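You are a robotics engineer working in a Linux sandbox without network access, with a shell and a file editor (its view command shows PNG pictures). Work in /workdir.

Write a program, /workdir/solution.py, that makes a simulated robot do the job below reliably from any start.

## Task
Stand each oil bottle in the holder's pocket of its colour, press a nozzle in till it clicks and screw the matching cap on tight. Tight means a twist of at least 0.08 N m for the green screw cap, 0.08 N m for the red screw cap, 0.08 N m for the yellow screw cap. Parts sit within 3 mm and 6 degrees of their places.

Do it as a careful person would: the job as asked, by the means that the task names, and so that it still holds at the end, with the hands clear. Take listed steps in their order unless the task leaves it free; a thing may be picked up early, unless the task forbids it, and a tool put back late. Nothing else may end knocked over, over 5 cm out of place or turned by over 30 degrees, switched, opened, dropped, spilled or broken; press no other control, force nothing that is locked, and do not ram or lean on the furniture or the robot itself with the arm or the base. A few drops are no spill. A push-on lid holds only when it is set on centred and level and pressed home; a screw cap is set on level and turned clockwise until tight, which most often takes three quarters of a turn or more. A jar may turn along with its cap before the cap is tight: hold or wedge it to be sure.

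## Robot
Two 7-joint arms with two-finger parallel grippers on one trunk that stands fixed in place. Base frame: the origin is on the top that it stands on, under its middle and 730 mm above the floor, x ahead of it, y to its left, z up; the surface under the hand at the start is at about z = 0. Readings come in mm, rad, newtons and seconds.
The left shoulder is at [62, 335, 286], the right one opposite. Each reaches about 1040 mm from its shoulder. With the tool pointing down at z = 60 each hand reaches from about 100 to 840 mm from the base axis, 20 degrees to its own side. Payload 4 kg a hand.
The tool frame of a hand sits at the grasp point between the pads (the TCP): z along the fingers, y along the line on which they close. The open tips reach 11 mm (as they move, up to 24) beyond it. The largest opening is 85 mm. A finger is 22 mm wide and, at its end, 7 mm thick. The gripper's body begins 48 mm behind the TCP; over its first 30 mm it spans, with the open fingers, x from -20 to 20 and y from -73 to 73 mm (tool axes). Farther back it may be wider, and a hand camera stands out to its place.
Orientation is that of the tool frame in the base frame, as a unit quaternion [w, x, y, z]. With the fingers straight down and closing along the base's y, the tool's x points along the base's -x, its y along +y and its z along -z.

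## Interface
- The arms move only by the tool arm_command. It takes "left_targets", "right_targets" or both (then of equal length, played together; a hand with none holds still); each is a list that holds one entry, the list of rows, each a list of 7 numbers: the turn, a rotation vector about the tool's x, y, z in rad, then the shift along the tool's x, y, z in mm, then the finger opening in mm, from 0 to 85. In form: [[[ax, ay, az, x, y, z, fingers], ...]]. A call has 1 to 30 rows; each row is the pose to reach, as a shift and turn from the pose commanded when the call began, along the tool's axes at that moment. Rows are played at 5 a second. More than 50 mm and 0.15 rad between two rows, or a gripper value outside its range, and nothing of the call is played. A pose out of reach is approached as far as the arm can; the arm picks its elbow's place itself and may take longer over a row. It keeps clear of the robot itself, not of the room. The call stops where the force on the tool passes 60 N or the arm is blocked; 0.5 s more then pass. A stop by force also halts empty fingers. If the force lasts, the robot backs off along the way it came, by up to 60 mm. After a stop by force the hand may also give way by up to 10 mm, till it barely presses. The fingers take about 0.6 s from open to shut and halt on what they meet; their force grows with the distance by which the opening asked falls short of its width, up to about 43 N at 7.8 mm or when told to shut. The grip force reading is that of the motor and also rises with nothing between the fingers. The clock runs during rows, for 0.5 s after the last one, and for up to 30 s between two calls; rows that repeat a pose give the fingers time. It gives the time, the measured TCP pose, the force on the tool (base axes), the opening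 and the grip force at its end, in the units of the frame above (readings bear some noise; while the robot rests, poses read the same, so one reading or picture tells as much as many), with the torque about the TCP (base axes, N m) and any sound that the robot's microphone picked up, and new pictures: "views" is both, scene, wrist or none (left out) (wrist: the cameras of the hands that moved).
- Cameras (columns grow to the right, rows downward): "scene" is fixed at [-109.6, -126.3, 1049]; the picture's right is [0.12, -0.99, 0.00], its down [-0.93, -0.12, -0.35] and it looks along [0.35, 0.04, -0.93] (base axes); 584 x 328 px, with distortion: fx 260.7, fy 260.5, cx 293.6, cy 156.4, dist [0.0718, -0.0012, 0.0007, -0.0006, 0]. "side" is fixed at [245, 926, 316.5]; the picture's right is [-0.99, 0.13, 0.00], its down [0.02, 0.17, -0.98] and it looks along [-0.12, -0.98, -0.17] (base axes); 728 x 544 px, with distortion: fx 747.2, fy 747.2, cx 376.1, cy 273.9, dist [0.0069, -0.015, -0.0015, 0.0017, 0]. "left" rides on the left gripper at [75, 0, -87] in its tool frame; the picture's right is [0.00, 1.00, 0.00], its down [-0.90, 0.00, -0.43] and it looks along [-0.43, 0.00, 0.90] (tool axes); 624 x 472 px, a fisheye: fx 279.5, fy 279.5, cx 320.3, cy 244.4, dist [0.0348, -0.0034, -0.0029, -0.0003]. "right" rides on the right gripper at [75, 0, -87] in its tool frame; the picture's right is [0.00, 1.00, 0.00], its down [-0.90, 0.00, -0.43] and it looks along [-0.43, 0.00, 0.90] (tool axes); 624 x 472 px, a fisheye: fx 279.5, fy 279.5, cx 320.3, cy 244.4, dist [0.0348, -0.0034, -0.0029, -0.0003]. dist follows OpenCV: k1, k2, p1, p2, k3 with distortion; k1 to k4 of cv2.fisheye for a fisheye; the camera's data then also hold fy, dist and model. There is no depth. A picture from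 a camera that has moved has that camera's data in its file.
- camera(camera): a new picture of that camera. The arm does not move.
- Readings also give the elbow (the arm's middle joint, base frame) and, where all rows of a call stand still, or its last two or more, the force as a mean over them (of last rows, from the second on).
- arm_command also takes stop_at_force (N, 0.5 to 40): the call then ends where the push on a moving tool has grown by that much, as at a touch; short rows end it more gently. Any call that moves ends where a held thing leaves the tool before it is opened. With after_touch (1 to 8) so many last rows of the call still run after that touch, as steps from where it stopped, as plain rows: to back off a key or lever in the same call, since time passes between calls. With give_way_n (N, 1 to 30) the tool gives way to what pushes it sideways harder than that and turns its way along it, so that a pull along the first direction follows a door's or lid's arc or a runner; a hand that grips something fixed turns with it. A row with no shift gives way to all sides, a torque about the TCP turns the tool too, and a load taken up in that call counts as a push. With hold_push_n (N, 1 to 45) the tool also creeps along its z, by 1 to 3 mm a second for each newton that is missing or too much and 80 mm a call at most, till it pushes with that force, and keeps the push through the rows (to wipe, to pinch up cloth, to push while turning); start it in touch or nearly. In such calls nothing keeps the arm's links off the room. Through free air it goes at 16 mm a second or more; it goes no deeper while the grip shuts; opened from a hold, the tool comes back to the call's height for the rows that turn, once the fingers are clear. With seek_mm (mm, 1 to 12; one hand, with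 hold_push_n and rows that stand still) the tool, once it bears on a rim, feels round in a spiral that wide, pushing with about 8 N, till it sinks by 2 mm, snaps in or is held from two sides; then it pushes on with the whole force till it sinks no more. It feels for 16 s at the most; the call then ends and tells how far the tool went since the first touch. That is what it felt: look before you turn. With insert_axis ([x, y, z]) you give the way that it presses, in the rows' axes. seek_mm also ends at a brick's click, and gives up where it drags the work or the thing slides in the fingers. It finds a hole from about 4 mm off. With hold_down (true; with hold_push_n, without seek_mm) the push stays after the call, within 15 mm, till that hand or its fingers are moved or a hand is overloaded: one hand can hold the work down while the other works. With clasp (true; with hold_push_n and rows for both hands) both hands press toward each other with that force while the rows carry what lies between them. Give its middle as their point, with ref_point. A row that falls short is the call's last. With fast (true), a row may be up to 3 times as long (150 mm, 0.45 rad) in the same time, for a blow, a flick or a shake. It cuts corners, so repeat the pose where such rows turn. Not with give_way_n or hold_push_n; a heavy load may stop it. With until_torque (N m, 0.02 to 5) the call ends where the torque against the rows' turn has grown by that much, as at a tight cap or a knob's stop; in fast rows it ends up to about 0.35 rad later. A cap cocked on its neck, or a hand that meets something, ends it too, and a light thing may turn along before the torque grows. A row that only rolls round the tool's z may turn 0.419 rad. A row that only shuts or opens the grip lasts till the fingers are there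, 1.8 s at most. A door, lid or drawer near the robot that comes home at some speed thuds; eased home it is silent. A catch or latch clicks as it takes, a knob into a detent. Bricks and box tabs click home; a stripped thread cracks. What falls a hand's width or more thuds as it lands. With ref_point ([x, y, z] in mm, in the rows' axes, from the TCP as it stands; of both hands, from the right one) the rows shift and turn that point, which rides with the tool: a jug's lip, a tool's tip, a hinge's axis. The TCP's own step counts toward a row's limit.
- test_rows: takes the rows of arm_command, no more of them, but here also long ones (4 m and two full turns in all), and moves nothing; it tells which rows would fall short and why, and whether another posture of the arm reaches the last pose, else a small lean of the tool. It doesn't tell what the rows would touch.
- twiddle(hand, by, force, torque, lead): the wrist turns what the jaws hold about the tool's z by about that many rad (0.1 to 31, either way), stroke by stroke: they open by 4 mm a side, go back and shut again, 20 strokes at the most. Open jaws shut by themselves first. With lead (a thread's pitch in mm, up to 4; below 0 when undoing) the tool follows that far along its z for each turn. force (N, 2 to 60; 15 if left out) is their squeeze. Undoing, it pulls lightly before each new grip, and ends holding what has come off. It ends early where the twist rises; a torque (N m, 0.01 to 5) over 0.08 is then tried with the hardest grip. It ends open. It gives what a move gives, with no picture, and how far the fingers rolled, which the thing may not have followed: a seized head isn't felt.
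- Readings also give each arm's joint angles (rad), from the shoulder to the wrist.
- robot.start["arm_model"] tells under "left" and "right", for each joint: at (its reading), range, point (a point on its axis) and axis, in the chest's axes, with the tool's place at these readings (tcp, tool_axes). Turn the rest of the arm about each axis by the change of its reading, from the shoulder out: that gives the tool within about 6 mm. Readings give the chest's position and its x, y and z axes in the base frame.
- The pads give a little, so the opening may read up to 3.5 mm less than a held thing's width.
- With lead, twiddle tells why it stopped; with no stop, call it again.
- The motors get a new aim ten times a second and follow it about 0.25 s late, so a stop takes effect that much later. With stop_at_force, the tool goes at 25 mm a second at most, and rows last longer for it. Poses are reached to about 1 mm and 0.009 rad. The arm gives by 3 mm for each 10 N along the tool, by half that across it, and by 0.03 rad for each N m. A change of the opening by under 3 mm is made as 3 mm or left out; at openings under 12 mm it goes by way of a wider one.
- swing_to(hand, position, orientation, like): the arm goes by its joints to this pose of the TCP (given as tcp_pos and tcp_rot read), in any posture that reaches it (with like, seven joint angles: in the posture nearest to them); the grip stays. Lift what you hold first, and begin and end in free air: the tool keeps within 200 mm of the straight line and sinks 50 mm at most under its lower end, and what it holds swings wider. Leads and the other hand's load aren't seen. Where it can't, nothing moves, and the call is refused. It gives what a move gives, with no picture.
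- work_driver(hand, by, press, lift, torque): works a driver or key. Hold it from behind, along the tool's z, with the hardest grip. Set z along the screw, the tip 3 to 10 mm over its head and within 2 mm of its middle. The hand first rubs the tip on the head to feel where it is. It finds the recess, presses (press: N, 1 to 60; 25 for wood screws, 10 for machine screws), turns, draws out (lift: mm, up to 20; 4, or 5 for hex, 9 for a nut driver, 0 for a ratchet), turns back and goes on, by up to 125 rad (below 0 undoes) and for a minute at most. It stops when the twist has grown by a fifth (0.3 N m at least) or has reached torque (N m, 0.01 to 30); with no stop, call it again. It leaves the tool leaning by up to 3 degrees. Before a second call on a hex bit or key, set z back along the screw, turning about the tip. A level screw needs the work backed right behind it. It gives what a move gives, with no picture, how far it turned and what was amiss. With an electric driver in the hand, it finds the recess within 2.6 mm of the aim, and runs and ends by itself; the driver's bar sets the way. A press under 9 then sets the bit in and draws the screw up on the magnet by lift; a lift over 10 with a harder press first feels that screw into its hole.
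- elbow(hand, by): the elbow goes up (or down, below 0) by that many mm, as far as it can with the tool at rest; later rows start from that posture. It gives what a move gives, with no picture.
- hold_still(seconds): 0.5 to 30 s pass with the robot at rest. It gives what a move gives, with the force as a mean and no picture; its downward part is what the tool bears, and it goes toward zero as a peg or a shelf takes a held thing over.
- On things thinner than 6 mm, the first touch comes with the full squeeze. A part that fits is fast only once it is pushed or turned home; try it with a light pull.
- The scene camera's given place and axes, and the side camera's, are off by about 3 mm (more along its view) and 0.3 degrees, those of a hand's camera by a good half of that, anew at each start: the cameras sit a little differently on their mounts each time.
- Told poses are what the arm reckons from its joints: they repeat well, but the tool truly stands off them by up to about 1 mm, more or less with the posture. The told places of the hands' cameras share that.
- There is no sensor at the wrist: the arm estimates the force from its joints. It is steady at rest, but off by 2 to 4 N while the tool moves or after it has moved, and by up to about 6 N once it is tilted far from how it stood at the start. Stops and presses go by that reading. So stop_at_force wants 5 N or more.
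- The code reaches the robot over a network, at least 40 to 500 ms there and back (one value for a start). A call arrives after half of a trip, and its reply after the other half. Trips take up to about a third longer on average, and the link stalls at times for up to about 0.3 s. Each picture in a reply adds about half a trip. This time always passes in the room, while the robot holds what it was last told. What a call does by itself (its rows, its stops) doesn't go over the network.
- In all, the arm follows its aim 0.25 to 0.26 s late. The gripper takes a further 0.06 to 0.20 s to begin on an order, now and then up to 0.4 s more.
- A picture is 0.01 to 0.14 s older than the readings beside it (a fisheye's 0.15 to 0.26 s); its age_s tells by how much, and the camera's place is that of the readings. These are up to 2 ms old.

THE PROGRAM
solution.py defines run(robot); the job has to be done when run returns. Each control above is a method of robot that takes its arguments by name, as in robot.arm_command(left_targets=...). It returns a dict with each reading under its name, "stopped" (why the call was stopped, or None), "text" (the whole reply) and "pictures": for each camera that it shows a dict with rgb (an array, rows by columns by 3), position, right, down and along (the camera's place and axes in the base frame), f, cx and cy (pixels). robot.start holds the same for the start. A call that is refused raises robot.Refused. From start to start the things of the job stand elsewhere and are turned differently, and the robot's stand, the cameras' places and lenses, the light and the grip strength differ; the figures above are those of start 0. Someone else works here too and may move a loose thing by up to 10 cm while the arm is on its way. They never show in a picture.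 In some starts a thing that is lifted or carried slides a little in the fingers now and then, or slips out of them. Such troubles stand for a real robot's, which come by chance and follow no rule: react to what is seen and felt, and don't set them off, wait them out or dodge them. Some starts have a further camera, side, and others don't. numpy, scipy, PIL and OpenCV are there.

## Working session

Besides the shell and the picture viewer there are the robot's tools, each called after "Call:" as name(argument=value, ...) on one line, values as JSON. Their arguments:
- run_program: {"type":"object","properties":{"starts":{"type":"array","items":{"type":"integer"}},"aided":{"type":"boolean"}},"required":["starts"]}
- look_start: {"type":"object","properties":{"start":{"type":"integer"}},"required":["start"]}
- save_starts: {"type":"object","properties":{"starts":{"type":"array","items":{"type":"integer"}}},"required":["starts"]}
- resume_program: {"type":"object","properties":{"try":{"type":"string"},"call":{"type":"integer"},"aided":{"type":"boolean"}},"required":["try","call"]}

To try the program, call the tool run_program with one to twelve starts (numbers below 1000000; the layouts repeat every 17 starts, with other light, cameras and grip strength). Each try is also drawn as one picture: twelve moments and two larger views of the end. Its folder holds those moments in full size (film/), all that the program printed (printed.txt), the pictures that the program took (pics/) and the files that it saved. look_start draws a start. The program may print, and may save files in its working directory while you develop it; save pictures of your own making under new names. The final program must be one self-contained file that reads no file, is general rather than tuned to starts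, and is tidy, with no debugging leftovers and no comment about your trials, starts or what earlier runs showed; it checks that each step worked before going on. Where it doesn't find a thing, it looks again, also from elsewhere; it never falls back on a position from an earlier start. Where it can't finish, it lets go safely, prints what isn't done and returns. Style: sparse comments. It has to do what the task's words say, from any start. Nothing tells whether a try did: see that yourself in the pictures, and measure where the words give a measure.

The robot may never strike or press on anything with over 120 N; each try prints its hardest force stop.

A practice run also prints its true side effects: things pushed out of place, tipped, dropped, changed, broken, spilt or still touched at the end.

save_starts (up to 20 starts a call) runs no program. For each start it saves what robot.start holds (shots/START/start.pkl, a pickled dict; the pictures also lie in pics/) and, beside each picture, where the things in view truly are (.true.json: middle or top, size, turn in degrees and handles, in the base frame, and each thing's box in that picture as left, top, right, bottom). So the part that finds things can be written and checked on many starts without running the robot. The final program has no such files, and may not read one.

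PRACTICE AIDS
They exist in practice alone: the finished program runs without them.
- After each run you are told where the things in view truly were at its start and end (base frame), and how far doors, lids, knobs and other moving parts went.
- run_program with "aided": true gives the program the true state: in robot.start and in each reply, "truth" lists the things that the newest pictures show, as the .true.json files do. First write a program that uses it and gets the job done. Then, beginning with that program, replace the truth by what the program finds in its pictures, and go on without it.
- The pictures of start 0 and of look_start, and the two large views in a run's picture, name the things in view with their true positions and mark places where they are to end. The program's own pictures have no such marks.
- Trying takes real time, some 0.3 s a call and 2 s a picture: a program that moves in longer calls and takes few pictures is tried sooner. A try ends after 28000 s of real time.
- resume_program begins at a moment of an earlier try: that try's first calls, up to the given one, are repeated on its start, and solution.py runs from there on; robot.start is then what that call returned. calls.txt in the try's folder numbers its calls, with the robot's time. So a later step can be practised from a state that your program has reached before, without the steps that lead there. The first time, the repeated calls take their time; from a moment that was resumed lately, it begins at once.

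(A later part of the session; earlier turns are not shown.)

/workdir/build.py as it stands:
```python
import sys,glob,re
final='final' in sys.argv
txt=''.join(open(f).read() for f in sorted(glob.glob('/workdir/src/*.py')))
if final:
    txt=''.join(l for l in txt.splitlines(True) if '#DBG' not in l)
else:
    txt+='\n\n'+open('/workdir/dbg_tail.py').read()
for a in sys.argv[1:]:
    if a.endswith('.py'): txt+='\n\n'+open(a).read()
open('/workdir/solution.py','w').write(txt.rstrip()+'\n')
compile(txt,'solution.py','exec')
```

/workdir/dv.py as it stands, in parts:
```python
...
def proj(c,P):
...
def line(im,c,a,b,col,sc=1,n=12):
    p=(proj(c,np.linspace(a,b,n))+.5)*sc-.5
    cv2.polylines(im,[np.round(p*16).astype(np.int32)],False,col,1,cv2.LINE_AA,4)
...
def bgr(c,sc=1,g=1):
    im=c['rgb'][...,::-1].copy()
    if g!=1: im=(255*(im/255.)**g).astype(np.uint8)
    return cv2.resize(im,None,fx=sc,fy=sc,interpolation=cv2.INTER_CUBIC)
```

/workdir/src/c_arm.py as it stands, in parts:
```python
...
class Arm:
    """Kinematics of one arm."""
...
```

Call:
run_program(starts=[17,18,19,20,22,24,25,28,29,30,31], aided=true)

```text
start 17: the program ran to its end; ended at 50 s after 27 calls; force stops 0; side effects: none; picture: runs/007_start17/film.png
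truly, at the start (base frame, mm): amla oil bottle middle [332.0, 322.0, 59.0], turned 144.0 degrees; hibiscus oil bottle middle [184.0, 268.0, 59.0], turned -3.0 degrees; sesame oil bottle middle [296.0, 65.0, 59.0], turned 18.0 degrees; white nozzle middle [63.0, -244.0, 9.0], turned 95.0 degrees; green screw cap middle [52.0, -82.0, 14.0], turned -163.0 degrees; white nozzle middle [85.0, 61.0, 9.0], turned 142.0 degrees; red screw cap middle [377.0, -260.0, 14.0], turned 72.0 degrees; white nozzle middle [182.0, -147.0, 9.0], turned 169.0 degrees; yellow screw cap middle [87.0, -176.0, 14.0], turned -114.0 degrees; leaflet middle [453.0, -2.0, 133.0], turned -95.0 degrees; nozzle stand middle [255.0, -235.0, 7.0], turned -90.0 degrees; spare carton middle [300.0, -550.0, 100.0], turned -83.0 degrees
truly, at the end (base frame, mm): amla oil bottle middle [332.0, 322.0, 59.0], turned 144.0 degrees; hibiscus oil bottle middle [184.0, 268.0, 59.0], turned -3.0 degrees; sesame oil bottle middle [296.0, 65.0, 59.0], turned 18.0 degrees; white nozzle middle [63.0, -244.0, 9.0], turned 95.0 degrees; green screw cap middle [52.0, -82.0, 14.0], turned -163.0 degrees; white nozzle middle [85.0, 61.0, 9.0], turned 142.0 degrees; red screw cap middle [377.0, -260.0, 14.0], turned 72.0 degrees; white nozzle middle [182.0, -147.0, 9.0], turned 169.0 degrees; yellow screw cap middle [87.0, -176.0, 14.0], turned -114.0 degrees; spare carton middle [300.0, -550.0, 100.0], turned -83.0 degrees
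real 65.94307661056519

start 18: the program ran to its end; ended at 48 s after 27 calls; force stops 0; side effects: none; picture: runs/007_start18/film.png
truly, at the start (base frame, mm): amla oil bottle middle [109.0, -188.0, 59.0], turned -89.0 degrees; hibiscus oil bottle middle [312.0, -128.0, 59.0], turned -114.0 degrees; sesame oil bottle middle [119.0, -119.0, 59.0], turned -161.0 degrees; white nozzle middle [740.0, -52.0, 9.0], turned 97.0 degrees; green screw cap middle [675.0, -319.0, 14.0], turned 137.0 degrees; white nozzle middle [512.0, -146.0, 9.0], turned -138.0 degrees; red screw cap middle [434.0, -138.0, 14.0], turned -150.0 degrees; white nozzle middle [477.0, -207.0, 9.0], turned 11.0 degrees; yellow screw cap middle [470.0, 61.0, 14.0], turned 172.0 degrees; leaflet middle [461.0, 245.0, 133.0], turned -2.0 degrees; nozzle stand middle [685.0, 5.0, 7.0], turned 0.0 degrees
truly, at the end (base frame, mm): amla oil bottle middle [109.0, -188.0, 59.0], turned -89.0 degrees; hibiscus oil bottle middle [312.0, -128.0, 59.0], turned -114.0 degrees; sesame oil bottle middle [119.0, -119.0, 59.0], turned -161.0 degrees; white nozzle middle [740.0, -52.0, 9.0], turned 97.0 degrees; green screw cap middle [675.0, -319.0, 14.0], turned 137.0 degrees; white nozzle middle [512.0, -146.0, 9.0], turned -138.0 degrees; red screw cap middle [434.0, -138.0, 14.0], turned -150.0 degrees; white nozzle middle [477.0, -207.0, 9.0], turned 11.0 degrees; yellow screw cap middle [470.0, 61.0, 14.0], turned 172.0 degrees
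real 64.46752047538757

start 19: the program ran to its end; ended at 62 s after 25 calls; force stops 0; side effects: none; picture: runs/007_start19/film.png
truly, at the start (base frame, mm): amla oil bottle middle [193.0, 300.0, 59.0], turned 83.0 degrees; hibiscus oil bottle middle [300.0, 94.0, 59.0], turned 139.0 degrees; sesame oil bottle middle [103.0, -120.0, 59.0], turned -42.0 degrees; white nozzle middle [290.0, -269.0, 9.0], turned -47.0 degrees; green screw cap middle [381.0, -304.0, 14.0], turned 62.0 degrees; white nozzle middle [349.0, -80.0, 9.0], turned 149.0 degrees; red screw cap middle [202.0, -290.0, 14.0], turned -178.0 degrees; white nozzle middle [139.0, -186.0, 9.0], turned 52.0 degrees; yellow screw cap middle [197.0, -122.0, 14.0], turned -142.0 degrees; leaflet middle [548.0, -81.0, 133.0], turned -95.0 degrees; spare carton middle [350.0, -700.0, 100.0], turned -83.0 degrees; nozzle stand middle [305.0, -385.0, 7.0], turned -90.0 degrees
truly, at the end (base frame, mm): amla oil bottle middle [193.0, 300.0, 59.0], turned 83.0 degrees; hibiscus oil bottle middle [300.0, 94.0, 59.0], turned 139.0 degrees; sesame oil bottle middle [103.0, -120.0, 59.0], turned -42.0 degrees; white nozzle middle [290.0, -269.0, 9.0], turned -47.0 degrees; green screw cap middle [381.0, -304.0, 14.0], turned 62.0 degrees; white nozzle middle [349.0, -80.0, 9.0], turned 149.0 degrees; red screw cap middle [202.0, -290.0, 14.0], turned -178.0 degrees; white nozzle middle [139.0, -186.0, 9.0], turned 52.0 degrees; yellow screw cap middle [197.0, -122.0, 14.0], turned -142.0 degrees; spare carton middle [350.0, -700.0, 100.0], turned -83.0 degrees; nozzle stand middle [305.0, -385.0, 7.0], turned -90.0 degrees
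solution.py:541: RuntimeWarning: invalid value encountered in arccos
  print(f"  .[{getattr(body.robot, '_n', 0)}] t{r['t']} {name} {hand} {opts or ''} p{r[hand + '_tcp_pos']} tilt{np.degrees(np.arccos(-T[2, 2])):.0f} F{r[hand + '_force']} w{r[hand + '_gripper_width']}/{r[hand + '_gripper_force']}{more} {(r['stopped'] or '')[:70]} {extra or ''}")
real 70.61127471923828

start 20: the program ran to its end; ended at 48 s after 27 calls; force stops 0; side effects: none; picture: runs/007_start20/film.png
truly, at the start (base frame, mm): amla oil bottle middle [231.0, 206.0, 59.0], turned 132.0 degrees; hibiscus oil bottle middle [317.0, 247.0, 59.0], turned 99.0 degrees; sesame oil bottle middle [171.0, 84.0, 59.0], turned -20.0 degrees; white nozzle middle [370.0, -275.0, 9.0], turned -118.0 degrees; green screw cap middle [353.0, -179.0, 14.0], turned -34.0 degrees; white nozzle middle [336.0, -1.0, 9.0], turned -109.0 degrees; red screw cap middle [198.0, -102.0, 14.0], turned -158.0 degrees; white nozzle middle [154.0, -248.0, 9.0], turned 148.0 degrees; yellow screw cap middle [74.0, -122.0, 14.0], turned -37.0 degrees; leaflet middle [549.0, -22.0, 133.0], turned -94.0 degrees; nozzle stand middle [305.0, -285.0, 7.0], turned -90.0 degrees; spare carton middle [350.0, -600.0, 100.0], turned -83.0 degrees
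truly, at the end (base frame, mm): amla oil bottle middle [231.0, 206.0, 59.0], turned 132.0 degrees; hibiscus oil bottle middle [317.0, 247.0, 59.0], turned 99.0 degrees; sesame oil bottle middle [171.0, 84.0, 59.0], turned -20.0 degrees; white nozzle middle [370.0, -275.0, 9.0], turned -118.0 degrees; green screw cap middle [353.0, -179.0, 14.0], turned -34.0 degrees; white nozzle middle [336.0, -1.0, 9.0], turned -109.0 degrees; red screw cap middle [198.0, -102.0, 14.0], turned -158.0 degrees; white nozzle middle [154.0, -248.0, 9.0], turned 148.0 degrees; yellow screw cap middle [74.0, -122.0, 14.0], turned -37.0 degrees; spare carton middle [350.0, -600.0, 100.0], turned -83.0 degrees
real 65.65806436538696

start 22: the program ran to its end; ended at 61 s after 26 calls; force stops 0; side effects: none; picture: runs/007_start22/film.png
truly, at the start (base frame, mm): amla oil bottle middle [22.0, 217.0, 59.0], turned -54.0 degrees; hibiscus oil bottle middle [209.0, 498.0, 59.0], turned -43.0 degrees; sesame oil bottle middle [87.0, 133.0, 59.0], turned 130.0 degrees; white nozzle middle [167.0, 131.0, 9.0], turned -158.0 degrees; green screw cap middle [167.0, -147.0, 14.0], turned -178.0 degrees; white nozzle middle [156.0, -319.0, 9.0], turned 23.0 degrees; red screw cap middle [244.0, -186.0, 14.0], turned -37.0 degrees; white nozzle middle [171.0, -68.0, 9.0], turned 125.0 degrees; yellow screw cap middle [347.0, 198.0, 14.0], turned 14.0 degrees; leaflet middle [498.0, 70.0, 133.0], turned -88.0 degrees; nozzle stand middle [305.0, -185.0, 7.0], turned -90.0 degrees
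truly, at the end (base frame, mm): amla oil bottle middle [22.0, 217.0, 59.0], turned -54.0 degrees; hibiscus oil bottle middle [209.0, 498.0, 59.0], turned -43.0 degrees; sesame oil bottle middle [87.0, 133.0, 59.0], turned 130.0 degrees; white nozzle middle [167.0, 131.0, 9.0], turned -158.0 degrees; green screw cap middle [167.0, -147.0, 14.0], turned -178.0 degrees; white nozzle middle [156.0, -319.0, 9.0], turned 23.0 degrees; red screw cap middle [244.0, -186.0, 14.0], turned -37.0 degrees; white nozzle middle [171.0, -68.0, 9.0], turned 125.0 degrees; yellow screw cap middle [347.0, 198.0, 14.0], turned 14.0 degrees; spare carton middle [350.0, -500.0, 100.0], turned -83.0 degrees
real 79.26845574378967

start 24: the program ran to its end; ended at 56 s after 25 calls; force stops 0; side effects: none; picture: runs/007_start24/film.png
truly, at the start (base frame, mm): amla oil bottle middle [337.0, 370.0, 59.0], turned 113.0 degrees; hibiscus oil bottle middle [349.0, 216.0, 59.0], turned 103.0 degrees; sesame oil bottle middle [173.0, 304.0, 59.0], turned 143.0 degrees; white nozzle middle [369.0, 291.0, 9.0], turned 29.0 degrees; green screw cap middle [195.0, 197.0, 14.0], turned -135.0 degrees; white nozzle middle [168.0, 81.0, 9.0], turned 69.0 degrees; red screw cap middle [371.0, 47.0, 14.0], turned 69.0 degrees; white nozzle middle [198.0, 6.0, 9.0], turned 26.0 degrees; yellow screw cap middle [395.0, 133.0, 14.0], turned 50.0 degrees; nozzle stand middle [305.0, -85.0, 7.0], turned -90.0 degrees; leaflet middle [543.0, 240.0, 133.0], turned -92.0 degrees
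truly, at the end (base frame, mm): amla oil bottle middle [337.0, 370.0, 59.0], turned 113.0 degrees; hibiscus oil bottle middle [349.0, 216.0, 59.0], turned 103.0 degrees; sesame oil bottle middle [173.0, 304.0, 59.0], turned 143.0 degrees; white nozzle middle [369.0, 291.0, 9.0], turned 29.0 degrees; green screw cap middle [195.0, 197.0, 14.0], turned -135.0 degrees; white nozzle middle [168.0, 81.0, 9.0], turned 69.0 degrees; red screw cap middle [371.0, 47.0, 14.0], turned 69.0 degrees; white nozzle middle [198.0, 6.0, 9.0], turned 26.0 degrees; yellow screw cap middle [395.0, 133.0, 14.0], turned 50.0 degrees; spare carton middle [350.0, -400.0, 100.0], turned -83.0 degrees
real 70.5414137840271

start 25: the program ran to its end; ended at 62 s after 26 calls; force stops 0; side effects: none; picture: runs/007_start25/film.png
truly, at the start (base frame, mm): amla oil bottle middle [314.0, 273.0, 59.0], turned -138.0 degrees; hibiscus oil bottle middle [172.0, 328.0, 59.0], turned -151.0 degrees; sesame oil bottle middle [127.0, 188.0, 59.0], turned -80.0 degrees; white nozzle middle [61.0, 68.0, 9.0], turned 59.0 degrees; green screw cap middle [114.0, 107.0, 14.0], turned 67.0 degrees; white nozzle middle [303.0, 188.0, 9.0], turned 76.0 degrees; red screw cap middle [196.0, -71.0, 14.0], turned 154.0 degrees; white nozzle middle [59.0, -182.0, 9.0], turned -156.0 degrees; yellow screw cap middle [308.0, 37.0, 14.0], turned -99.0 degrees; leaflet middle [487.0, 131.0, 133.0], turned -86.0 degrees; nozzle stand middle [255.0, -135.0, 7.0], turned -90.0 degrees
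truly, at the end (base frame, mm): amla oil bottle middle [314.0, 273.0, 59.0], turned -138.0 degrees; hibiscus oil bottle middle [172.0, 328.0, 59.0], turned -151.0 degrees; sesame oil bottle middle [127.0, 188.0, 59.0], turned -80.0 degrees; white nozzle middle [61.0, 68.0, 9.0], turned 59.0 degrees; green screw cap middle [114.0, 107.0, 14.0], turned 67.0 degrees; white nozzle middle [303.0, 188.0, 9.0], turned 76.0 degrees; red screw cap middle [196.0, -71.0, 14.0], turned 154.0 degrees; white nozzle middle [59.0, -182.0, 9.0], turned -156.0 degrees; yellow screw cap middle [308.0, 37.0, 14.0], turned -99.0 degrees; spare carton middle [300.0, -450.0, 100.0], turned -83.0 degrees
real 79.41681146621704

start 28: the program ran to its end; ended at 57 s after 25 calls; force stops 0; side effects: none; picture: runs/007_start28/film.png
truly, at the start (base frame, mm): amla oil bottle middle [350.0, 486.0, 59.0], turned 90.0 degrees; hibiscus oil bottle middle [183.0, 264.0, 59.0], turned -96.0 degrees; sesame oil bottle middle [327.0, 386.0, 59.0], turned -61.0 degrees; white nozzle middle [376.0, 226.0, 9.0], turned 96.0 degrees; green screw cap middle [39.0, 80.0, 14.0], turned -88.0 degrees; white nozzle middle [170.0, 65.0, 9.0], turned 23.0 degrees; red screw cap middle [434.0, 11.0, 14.0], turned 41.0 degrees; white nozzle middle [309.0, 182.0, 9.0], turned -145.0 degrees; yellow screw cap middle [355.0, 44.0, 14.0], turned -117.0 degrees; nozzle stand middle [305.0, -85.0, 7.0], turned -90.0 degrees; leaflet middle [555.0, 279.0, 133.0], turned -82.0 degrees
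truly, at the end (base frame, mm): amla oil bottle middle [350.0, 486.0, 59.0], turned 90.0 degrees; hibiscus oil bottle middle [183.0, 264.0, 59.0], turned -96.0 degrees; sesame oil bottle middle [327.0, 386.0, 59.0], turned -61.0 degrees; white nozzle middle [376.0, 226.0, 9.0], turned 96.0 degrees; green screw cap middle [39.0, 80.0, 14.0], turned -88.0 degrees; white nozzle middle [170.0, 65.0, 9.0], turned 23.0 degrees; red screw cap middle [434.0, 11.0, 14.0], turned 41.0 degrees; white nozzle middle [309.0, 182.0, 9.0], turned -145.0 degrees; yellow screw cap middle [355.0, 44.0, 14.0], turned -117.0 degrees; spare carton middle [350.0, -400.0, 100.0], turned -83.0 degrees
real 66.3727867603302

start 29: the program ran to its end; ended at 53 s after 28 calls; force stops 0; side effects: none; picture: runs/007_start29/film.png
truly, at the start (base frame, mm): amla oil bottle middle [160.0, 98.0, 59.0], turned 91.0 degrees; hibiscus oil bottle middle [220.0, 308.0, 59.0], turned 5.0 degrees; sesame oil bottle middle [277.0, 311.0, 59.0], turned 82.0 degrees; white nozzle middle [329.0, 51.0, 9.0], turned -98.0 degrees; green screw cap middle [167.0, -154.0, 14.0], turned -159.0 degrees; white nozzle middle [272.0, 86.0, 9.0], turned -178.0 degrees; red screw cap middle [280.0, -19.0, 14.0], turned -37.0 degrees; white nozzle middle [414.0, -51.0, 9.0], turned -54.0 degrees; yellow screw cap middle [45.0, -129.0, 14.0], turned 77.0 degrees; leaflet middle [505.0, 228.0, 133.0], turned -89.0 degrees; nozzle stand middle [255.0, -135.0, 7.0], turned -90.0 degrees
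truly, at the end (base frame, mm): amla oil bottle middle [160.0, 98.0, 59.0], turned 91.0 degrees; hibiscus oil bottle middle [220.0, 308.0, 59.0], turned 5.0 degrees; sesame oil bottle middle [277.0, 311.0, 59.0], turned 82.0 degrees; white nozzle middle [329.0, 51.0, 9.0], turned -98.0 degrees; green screw cap middle [167.0, -154.0, 14.0], turned -159.0 degrees; white nozzle middle [272.0, 86.0, 9.0], turned -178.0 degrees; red screw cap middle [280.0, -19.0, 14.0], turned -37.0 degrees; white nozzle middle [414.0, -51.0, 9.0], turned -54.0 degrees; yellow screw cap middle [45.0, -129.0, 14.0], turned 77.0 degrees; spare carton middle [300.0, -450.0, 100.0], turned -83.0 degrees
real 64.8594958782196

start 30: the program ran to its end; ended at 59 s after 25 calls; force stops 0; side effects: none; picture: runs/007_start30/film.png
truly, at the start (base frame, mm): amla oil bottle middle [160.0, 368.0, 59.0], turned 5.0 degrees; hibiscus oil bottle middle [74.0, 440.0, 59.0], turned -72.0 degrees; sesame oil bottle middle [354.0, 362.0, 59.0], turned -98.0 degrees; white nozzle middle [343.0, 105.0, 9.0], turned 104.0 degrees; green screw cap middle [197.0, -29.0, 14.0], turned -174.0 degrees; white nozzle middle [332.0, 196.0, 9.0], turned -113.0 degrees; red screw cap middle [184.0, 160.0, 14.0], turned -81.0 degrees; white nozzle middle [92.0, 74.0, 9.0], turned 32.0 degrees; yellow screw cap middle [58.0, -101.0, 14.0], turned -105.0 degrees; nozzle stand middle [305.0, -85.0, 7.0], turned -90.0 degrees; leaflet middle [548.0, 268.0, 133.0], turned -87.0 degrees
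truly, at the end (base frame, mm): amla oil bottle middle [160.0, 368.0, 59.0], turned 5.0 degrees; hibiscus oil bottle middle [74.0, 440.0, 59.0], turned -72.0 degrees; sesame oil bottle middle [354.0, 362.0, 59.0], turned -98.0 degrees; white nozzle middle [343.0, 105.0, 9.0], turned 104.0 degrees; green screw cap middle [197.0, -29.0, 14.0], turned -174.0 degrees; white nozzle middle [332.0, 196.0, 9.0], turned -113.0 degrees; red screw cap middle [184.0, 160.0, 14.0], turned -81.0 degrees; white nozzle middle [92.0, 74.0, 9.0], turned 32.0 degrees; yellow screw cap middle [58.0, -101.0, 14.0], turned -105.0 degrees; spare carton middle [350.0, -400.0, 100.0], turned -83.0 degrees
real 72.4426097869873

start 31: the program ran to its end; ended at 46 s after 26 calls; force stops 0; side effects: none; picture: runs/007_start31/film.png
truly, at the start (base frame, mm): amla oil bottle middle [286.0, 18.0, 59.0], turned -89.0 degrees; hibiscus oil bottle middle [196.0, 225.0, 59.0], turned 140.0 degrees; sesame oil bottle middle [311.0, 410.0, 59.0], turned 50.0 degrees; white nozzle middle [147.0, -125.0, 9.0], turned 38.0 degrees; green screw cap middle [15.0, -235.0, 14.0], turned -107.0 degrees; white nozzle middle [80.0, -28.0, 9.0], turned 81.0 degrees; red screw cap middle [351.0, -127.0, 14.0], turned 159.0 degrees; white nozzle middle [290.0, -130.0, 9.0], turned -58.0 degrees; yellow screw cap middle [109.0, 25.0, 14.0], turned 127.0 degrees; leaflet middle [443.0, 129.0, 133.0], turned -84.0 degrees; nozzle stand middle [255.0, -235.0, 7.0], turned -90.0 degrees; spare carton middle [300.0, -550.0, 100.0], turned -83.0 degrees
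truly, at the end (base frame, mm): amla oil bottle middle [286.0, 18.0, 59.0], turned -89.0 degrees; hibiscus oil bottle middle [196.0, 225.0, 59.0], turned 140.0 degrees; sesame oil bottle middle [311.0, 410.0, 59.0], turned 50.0 degrees; white nozzle middle [147.0, -125.0, 9.0], turned 38.0 degrees; green screw cap middle [15.0, -235.0, 14.0], turned -107.0 degrees; white nozzle middle [80.0, -28.0, 9.0], turned 81.0 degrees; red screw cap middle [351.0, -127.0, 14.0], turned 159.0 degrees; white nozzle middle [290.0, -130.0, 9.0], turned -58.0 degrees; yellow screw cap middle [109.0, 25.0, 14.0], turned 127.0 degrees; spare carton middle [300.0, -550.0, 100.0], turned -83.0 degrees
real 62.34214758872986
```

```bash
cd /workdir
cat >> dv.py <<'E'
def load(run):
    import glob
    L=pickle.load(open(glob.glob(f'/workdir/runs/{run}*/log.pkl')[0],'rb'))
    for r in L:
        for p in r.get('pictures',{}).values():
            if isinstance(p['rgb'],bytes): p['rgb']=cv2.imdecode(np.frombuffer(p['rgb'],np.uint8),1)
    return L
def grid(ims,cols,path='v/a.png',sc=1):
    H=max(i.shape[0] for i in ims);W=max(i.shape[1] for i in ims)
    ims=[np.pad(i if i.ndim==3 else np.dstack([i]*3),((0,H-i.shape[0]),(0,W-i.shape[1]),(0,0))) for i in ims]
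    while len(ims)%cols: ims.append(ims[0]*0)
    im=np.vstack([np.hstack(ims[i:i+cols]) for i in range(0,len(ims),cols)])
    cv2.imwrite('/workdir/'+path,cv2.resize(im,None,fx=sc,fy=sc,interpolation=cv2.INTER_AREA))
E
python3 - <<'E'
from dv import *
L=load('007_start22')
ims=[bgr(p) for r in L[1:] for p in r['pictures'].values()]
grid(ims,3,sc=.9)
E
```

```text
(no output)
```

View /workdir/v/a.png

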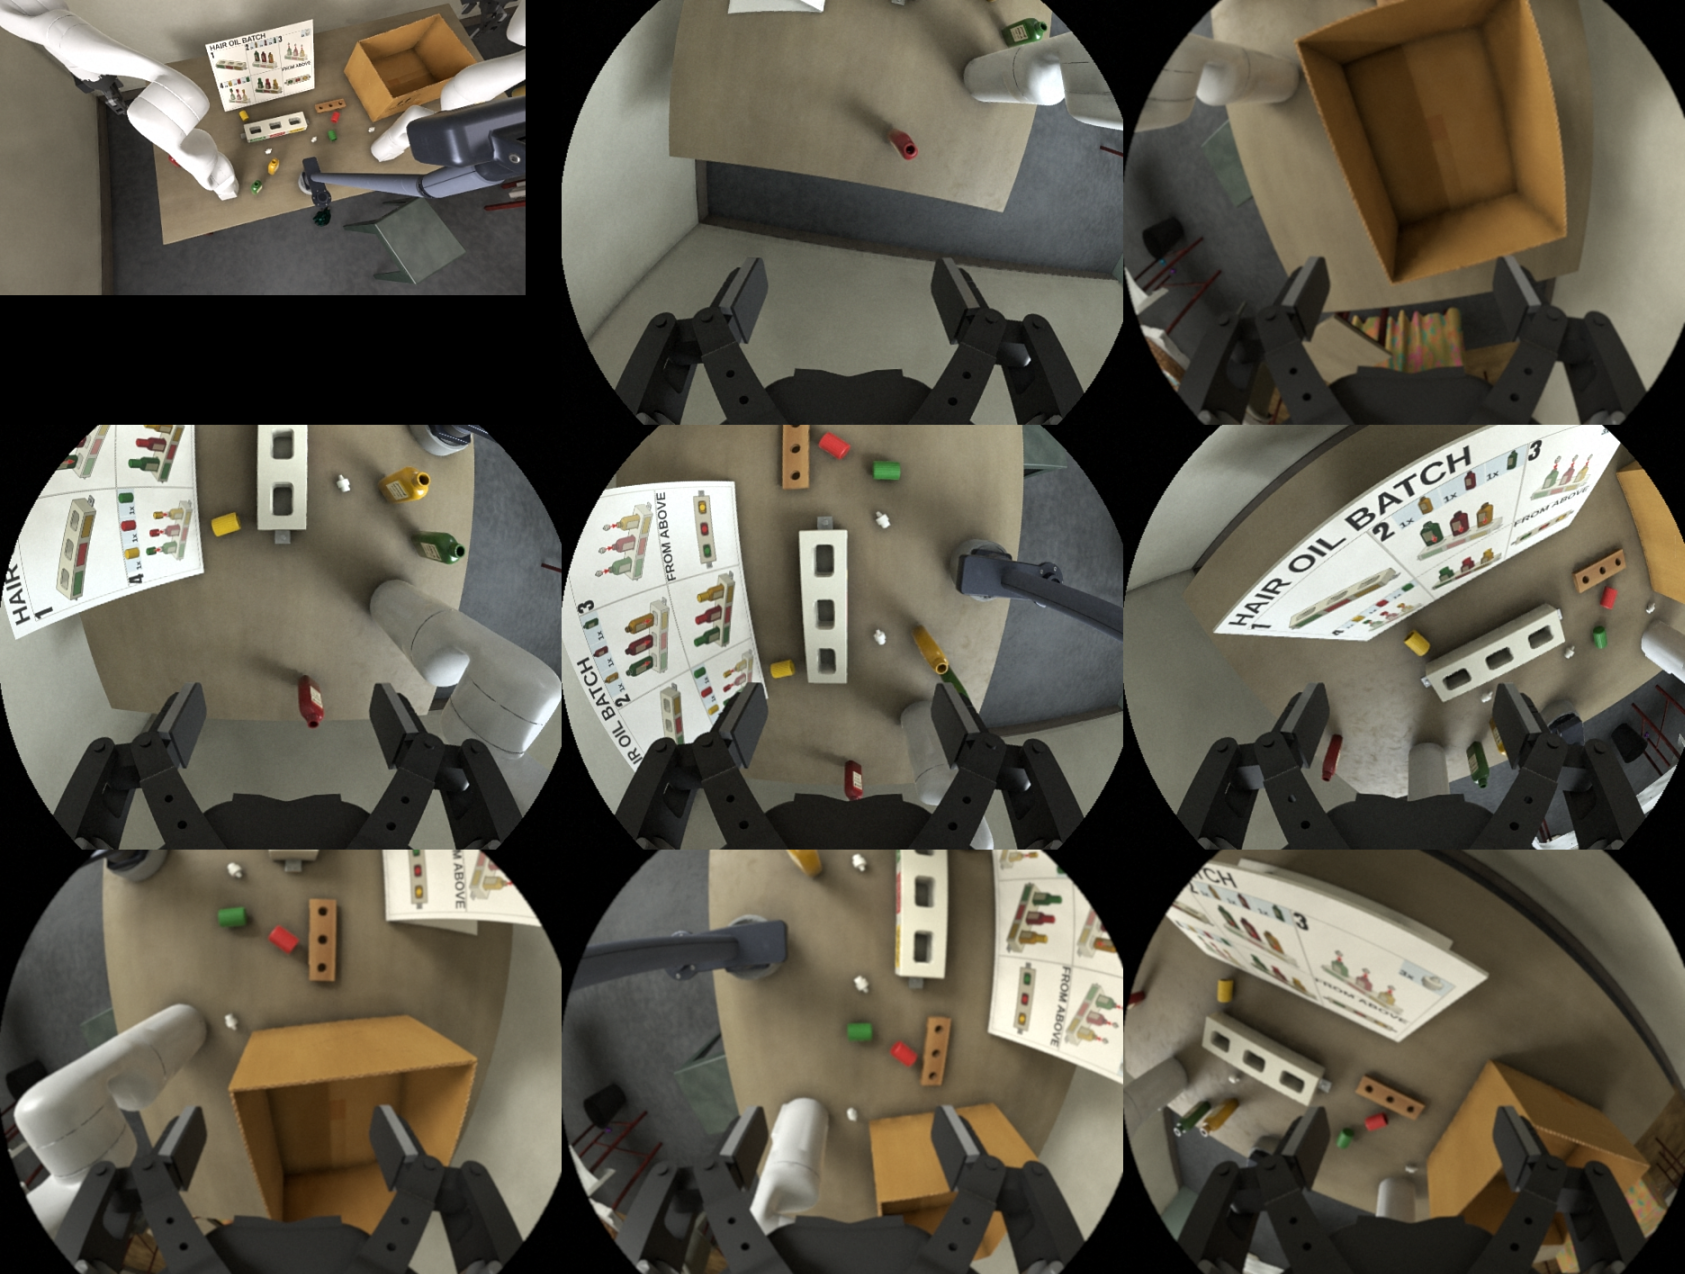

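```bash
cd /workdir; cat >> dv.py <<'E'
NAMES={'amla oil bottle':('bottle','green'),'hibiscus oil bottle':('bottle','red'),'sesame oil bottle':('bottle','yellow'),'green screw cap':('cap','green'),'red screw cap':('cap','red'),'yellow screw cap':('cap','yellow'),'white nozzle':('nozzle','white'),'leaflet':('leaflet','white'),'nozzle stand':('stand','wood'),'spare carton':('carton','wood')}
def layout(s):
    import glob
    th={}
    for f in glob.glob(f'/workdir/shots/{s%17}/pics/*.true.json'):
        for t in json.load(open(f))['things']: th[(t['name'],tuple(t['centre']))]=t
    out=[(*NAMES[t['name']],np.array(t['centre']),t['yaw']) for t in th.values()]
    _,_,c,y=next(o for o in out if o[0]=='stand'); R=Rot.from_euler('z',y,degrees=True).as_matrix()
    out.append(('holder','white',c*[1,1,0]+R@[-265,-45,20.5],y))
    if not any(o[0]=='carton' for o in out): out.append(('carton','wood',c*[1,1,0]+R@[315,45,100],y+7))
    return out
SURVEYS=[17,18,19,20,22,24,25,28,29,30,31]
E
cat > /tmp/t.py <<'E'
import sys; sys.path.insert(0,'/workdir')
from dv import *
rng=np.random.default_rng(0)
S={}; tabs=[]
for s in SURVEYS:
    L=load(f'007_start{s}'); lay=layout(s)
    for r in L:
        for name,c in r['pictures'].items():
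            if name=='side': continue
            im=cv2.GaussianBlur(c['rgb'].astype(np.float32),(0,0),.7)+2
            H,W=im.shape[:2]
            def get(P):
                uv=proj(c,P); ok=(uv[:,0]>30)&(uv[:,0]<W-30)&(uv[:,1]>3)&(uv[:,1]<(H-3 if name=='scene' else 275))&(np.hypot(*(uv-[c['cx'],c['cy']]).T)<290)&((P-c['position'])@c['along']>0)
                uv=uv[ok].round().astype(int); return np.log(im[uv[:,1],uv[:,0]])
            hc=next(o for o in lay if o[0]=='holder')[2]
            tp=get(np.c_[hc[0]+rng.uniform(-180,130,600),hc[1]+rng.uniform(-280,330,600),np.zeros(600)])
            if len(tp)<250: continue
            f=lambda p:np.c_[p[:,0]-p[:,1],p[:,2]-p[:,1],p.mean(1)]
            t=np.median(f(tp),0); tabs.append((s,name,*t.round(2)))
            S.setdefault('table',[]).append(f(tp)[:40]-t)
            for k,col,cen,yaw in lay:
                R=Rot.from_euler('z',yaw,degrees=True).as_matrix()
                if k=='bottle': P=cen+rng.uniform(-1,1,(30,3))*[7,7,50]
                elif k=='cap': P=cen+rng.uniform(-1,1,(20,3))*7
                elif k=='nozzle': P=cen+rng.uniform(-1,1,(8,3))*4
                elif k=='stand': P=cen+(rng.uniform(-1,1,(20,3))*[55,3,0]+[0,13,7])@R.T
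                elif k=='holder': P=cen+(rng.uniform(-1,1,(20,3))*[120,4,0]+[0,26,20])@R.T
                elif k=='carton': P=cen+rng.uniform(-1,1,(20,3))*[120,100,80]
                else: P=cen+(rng.uniform(-1,1,(20,1))*[0,70,116]+rng.uniform(-1,1,(20,1))*[190,0,0]+[0,-15,0])@R.T
                p=get(P)
                if len(p): S.setdefault(k+col,[]).append(f(p)-t)
import collections
for s in SURVEYS[:6]:
    print(s,[(n[0],float(a),float(b),float(l)) for ss,n,a,b,l in tabs if ss==s])
cols={'table':(128,128,128),'bottlegreen':(0,110,0),'capgreen':(0,255,0),'bottlered':(0,0,140),'capred':(60,60,255),'bottleyellow':(0,150,170),'capyellow':(0,255,255),'nozzlewhite':(255,255,255),'standwood':(255,0,255),'cartonwood':(255,120,0),'holderwhite':(255,255,0),'leafletwhite':(200,160,255)}
a=np.zeros((800,800,3),np.uint8); b=a.copy()
for v in np.arange(-2,2.1,.5):
    for im in (a,b): cv2.line(im,(int(300+v*250),0),(int(300+v*250),800),(50,50,50)); cv2.line(im,(0,int(250-v*250)),(800,int(250-v*250)),(50,50,50))
for k in cols:
    F=np.vstack(S[k]); print(k,len(F),[np.percentile(F[:,i],[10,50,90]).round(2).tolist() for i in range(3)])
    for x in F[rng.permutation(len(F))[:1500]]:
        cv2.circle(a,(int(300+x[0]*250),int(250-x[1]*250)),1,cols[k],-1)
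        if k in('table','nozzlewhite','holderwhite','leafletwhite'): cv2.circle(b,(int(300+x[2]*250),int(250-x[1]*500)),1,cols[k],-1)
grid([a,b],2)
E
python3 /tmp/t.py
```

```text
17 [('s', 0.10000000149011612, -0.23999999463558197, 4.420000076293945), ('l', 0.15000000596046448, -0.30000001192092896, 4.400000095367432), ('s', 0.10000000149011612, -0.23999999463558197, 4.429999828338623), ('l', 0.14000000059604645, -0.27000001072883606, 4.460000038146973), ('l', 0.15000000596046448, -0.27000001072883606, 4.570000171661377), ('l', 0.15000000596046448, -0.28999999165534973, 4.46999979019165), ('r', 0.09000000357627869, -0.23999999463558197, 4.400000095367432), ('r', 0.07999999821186066, -0.20000000298023224, 4.46999979019165)]
18 [('s', 0.09000000357627869, -0.20999999344348907, 4.820000171661377), ('r', 0.10000000149011612, -0.23000000417232513, 4.900000095367432), ('l', 0.11999999731779099, -0.2199999988079071, 4.650000095367432), ('s', 0.09000000357627869, -0.2199999988079071, 4.820000171661377), ('l', 0.11999999731779099, -0.25, 4.489999771118164), ('l', 0.14000000059604645, -0.25999999046325684, 4.460000038146973), ('l', 0.10999999940395355, -0.20000000298023224, 4.829999923706055), ('r', 0.09000000357627869, -0.2199999988079071, 4.960000038146973), ('r', 0.10000000149011612, -0.2199999988079071, 4.829999923706055), ('r', 0.07999999821186066, -0.1899999976158142, 5.079999923706055)]
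19 [('s', 0.15000000596046448, -0.2800000011920929, 4.46999979019165), ('r', 0.10999999940395355, -0.25999999046325684, 4.550000190734863), ('l', 0.10999999940395355, -0.23000000417232513, 4.480000019073486), ('s', 0.1599999964237213, -0.28999999165534973, 4.519999980926514), ('l', 0.11999999731779099, -0.25, 4.449999809265137), ('l', 0.10000000149011612, -0.20999999344348907, 4.409999847412109), ('r', 0.10999999940395355, -0.23999999463558197, 4.409999847412109), ('r', 0.10999999940395355, -0.27000001072883606, 4.349999904632568), ('r', 0.10999999940395355, -0.25999999046325684, 4.320000171661377)]
20 [('s', 0.10000000149011612, -0.2800000011920929, 4.489999771118164), ('l', 0.07000000029802322, -0.25, 4.710000038146973), ('s', 0.10999999940395355, -0.2800000011920929, 4.480000019073486), ('l', 0.07999999821186066, -0.27000001072883606, 4.510000228881836), ('l', 0.07000000029802322, -0.25, 4.679999828338623), ('l', 0.07000000029802322, -0.23000000417232513, 4.849999904632568), ('r', 0.07000000029802322, -0.23999999463558197, 4.559999942779541), ('r', 0.07000000029802322, -0.23999999463558197, 4.539999961853027), ('r', 0.07000000029802322, -0.23999999463558197, 4.210000038146973)]
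22 [('s', 0.12999999523162842, -0.23999999463558197, 4.650000095367432), ('s', 0.12999999523162842, -0.23999999463558197, 4.619999885559082), ('l', 0.05999999865889549, -0.1899999976158142, 4.679999828338623), ('l', 0.07000000029802322, -0.20999999344348907, 4.630000114440918), ('l', 0.05999999865889549, -0.20000000298023224, 4.579999923706055), ('r', 0.10999999940395355, -0.27000001072883606, 4.559999942779541), ('r', 0.07999999821186066, -0.20999999344348907, 4.559999942779541)]
24 [('s', 0.11999999731779099, -0.25, 4.639999866485596), ('r', 0.029999999329447746, -0.20000000298023224, 4.349999904632568), ('l', 0.10000000149011612, -0.23999999463558197, 4.5), ('s', 0.11999999731779099, -0.25, 4.690000057220459), ('l', 0.10000000149011612, -0.23999999463558197, 4.480000019073486), ('l', 0.09000000357627869, -0.23999999463558197, 4.300000190734863), ('l', 0.09000000357627869, -0.2199999988079071, 4.739999771118164), ('r', 0.029999999329447746, -0.1899999976158142, 4.78000020980835), ('r', 0.029999999329447746, -0.1899999976158142, 4.420000076293945)]
table 3680 [[-0.08, 0.0, 0.04], [-0.08, -0.0, 0.12], [-0.51, -0.0, 0.54]]
bottlegreen 1671 [[-0.6, -0.43, -0.05], [-0.65, -0.36, -0.02], [-1.01, -0.49, 0.38]]
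capgreen 1176 [[-0.73, -0.68, -0.55], [-0.56, -0.47, -0.33], [-0.45, -0.14, 0.21]]
bottlered 1746 [[-0.01, 0.69, 1.05], [-0.05, 0.09, 0.22], [-1.03, -0.49, 0.47]]
capred 1440 [[0.78, 1.03, 1.13], [0.1, 0.16, 0.2], [-0.44, -0.16, 0.14]]
bottleyellow 1827 [[0.03, 0.18, 0.23], [-1.4, -0.89, -0.16], [-0.6, -0.13, 0.31]]
capyellow 1301 [[0.07, 0.1, 0.13], [-1.28, -1.07, -0.78], [-0.16, 0.15, 0.42]]
nozzlewhite 1608 [[-0.1, -0.08, -0.05], [0.09, 0.16, 0.2], [0.18, 0.65, 0.89]]
standwood 1175 [[0.17, 0.21, 0.25], [-0.29, -0.22, -0.15], [-0.15, 0.08, 0.25]]
cartonwood 335 [[-0.11, 0.24, 0.32], [-0.67, -0.42, 0.22], [-0.91, -0.25, 0.96]]
holderwhite 1538 [[-0.09, -0.08, -0.06], [0.09, 0.12, 0.14], [0.46, 0.72, 0.87]]
leafletwhite 1080 [[-0.1, -0.07, 0.0], [0.04, 0.15, 0.19], [0.02, 0.66, 0.91]]
```

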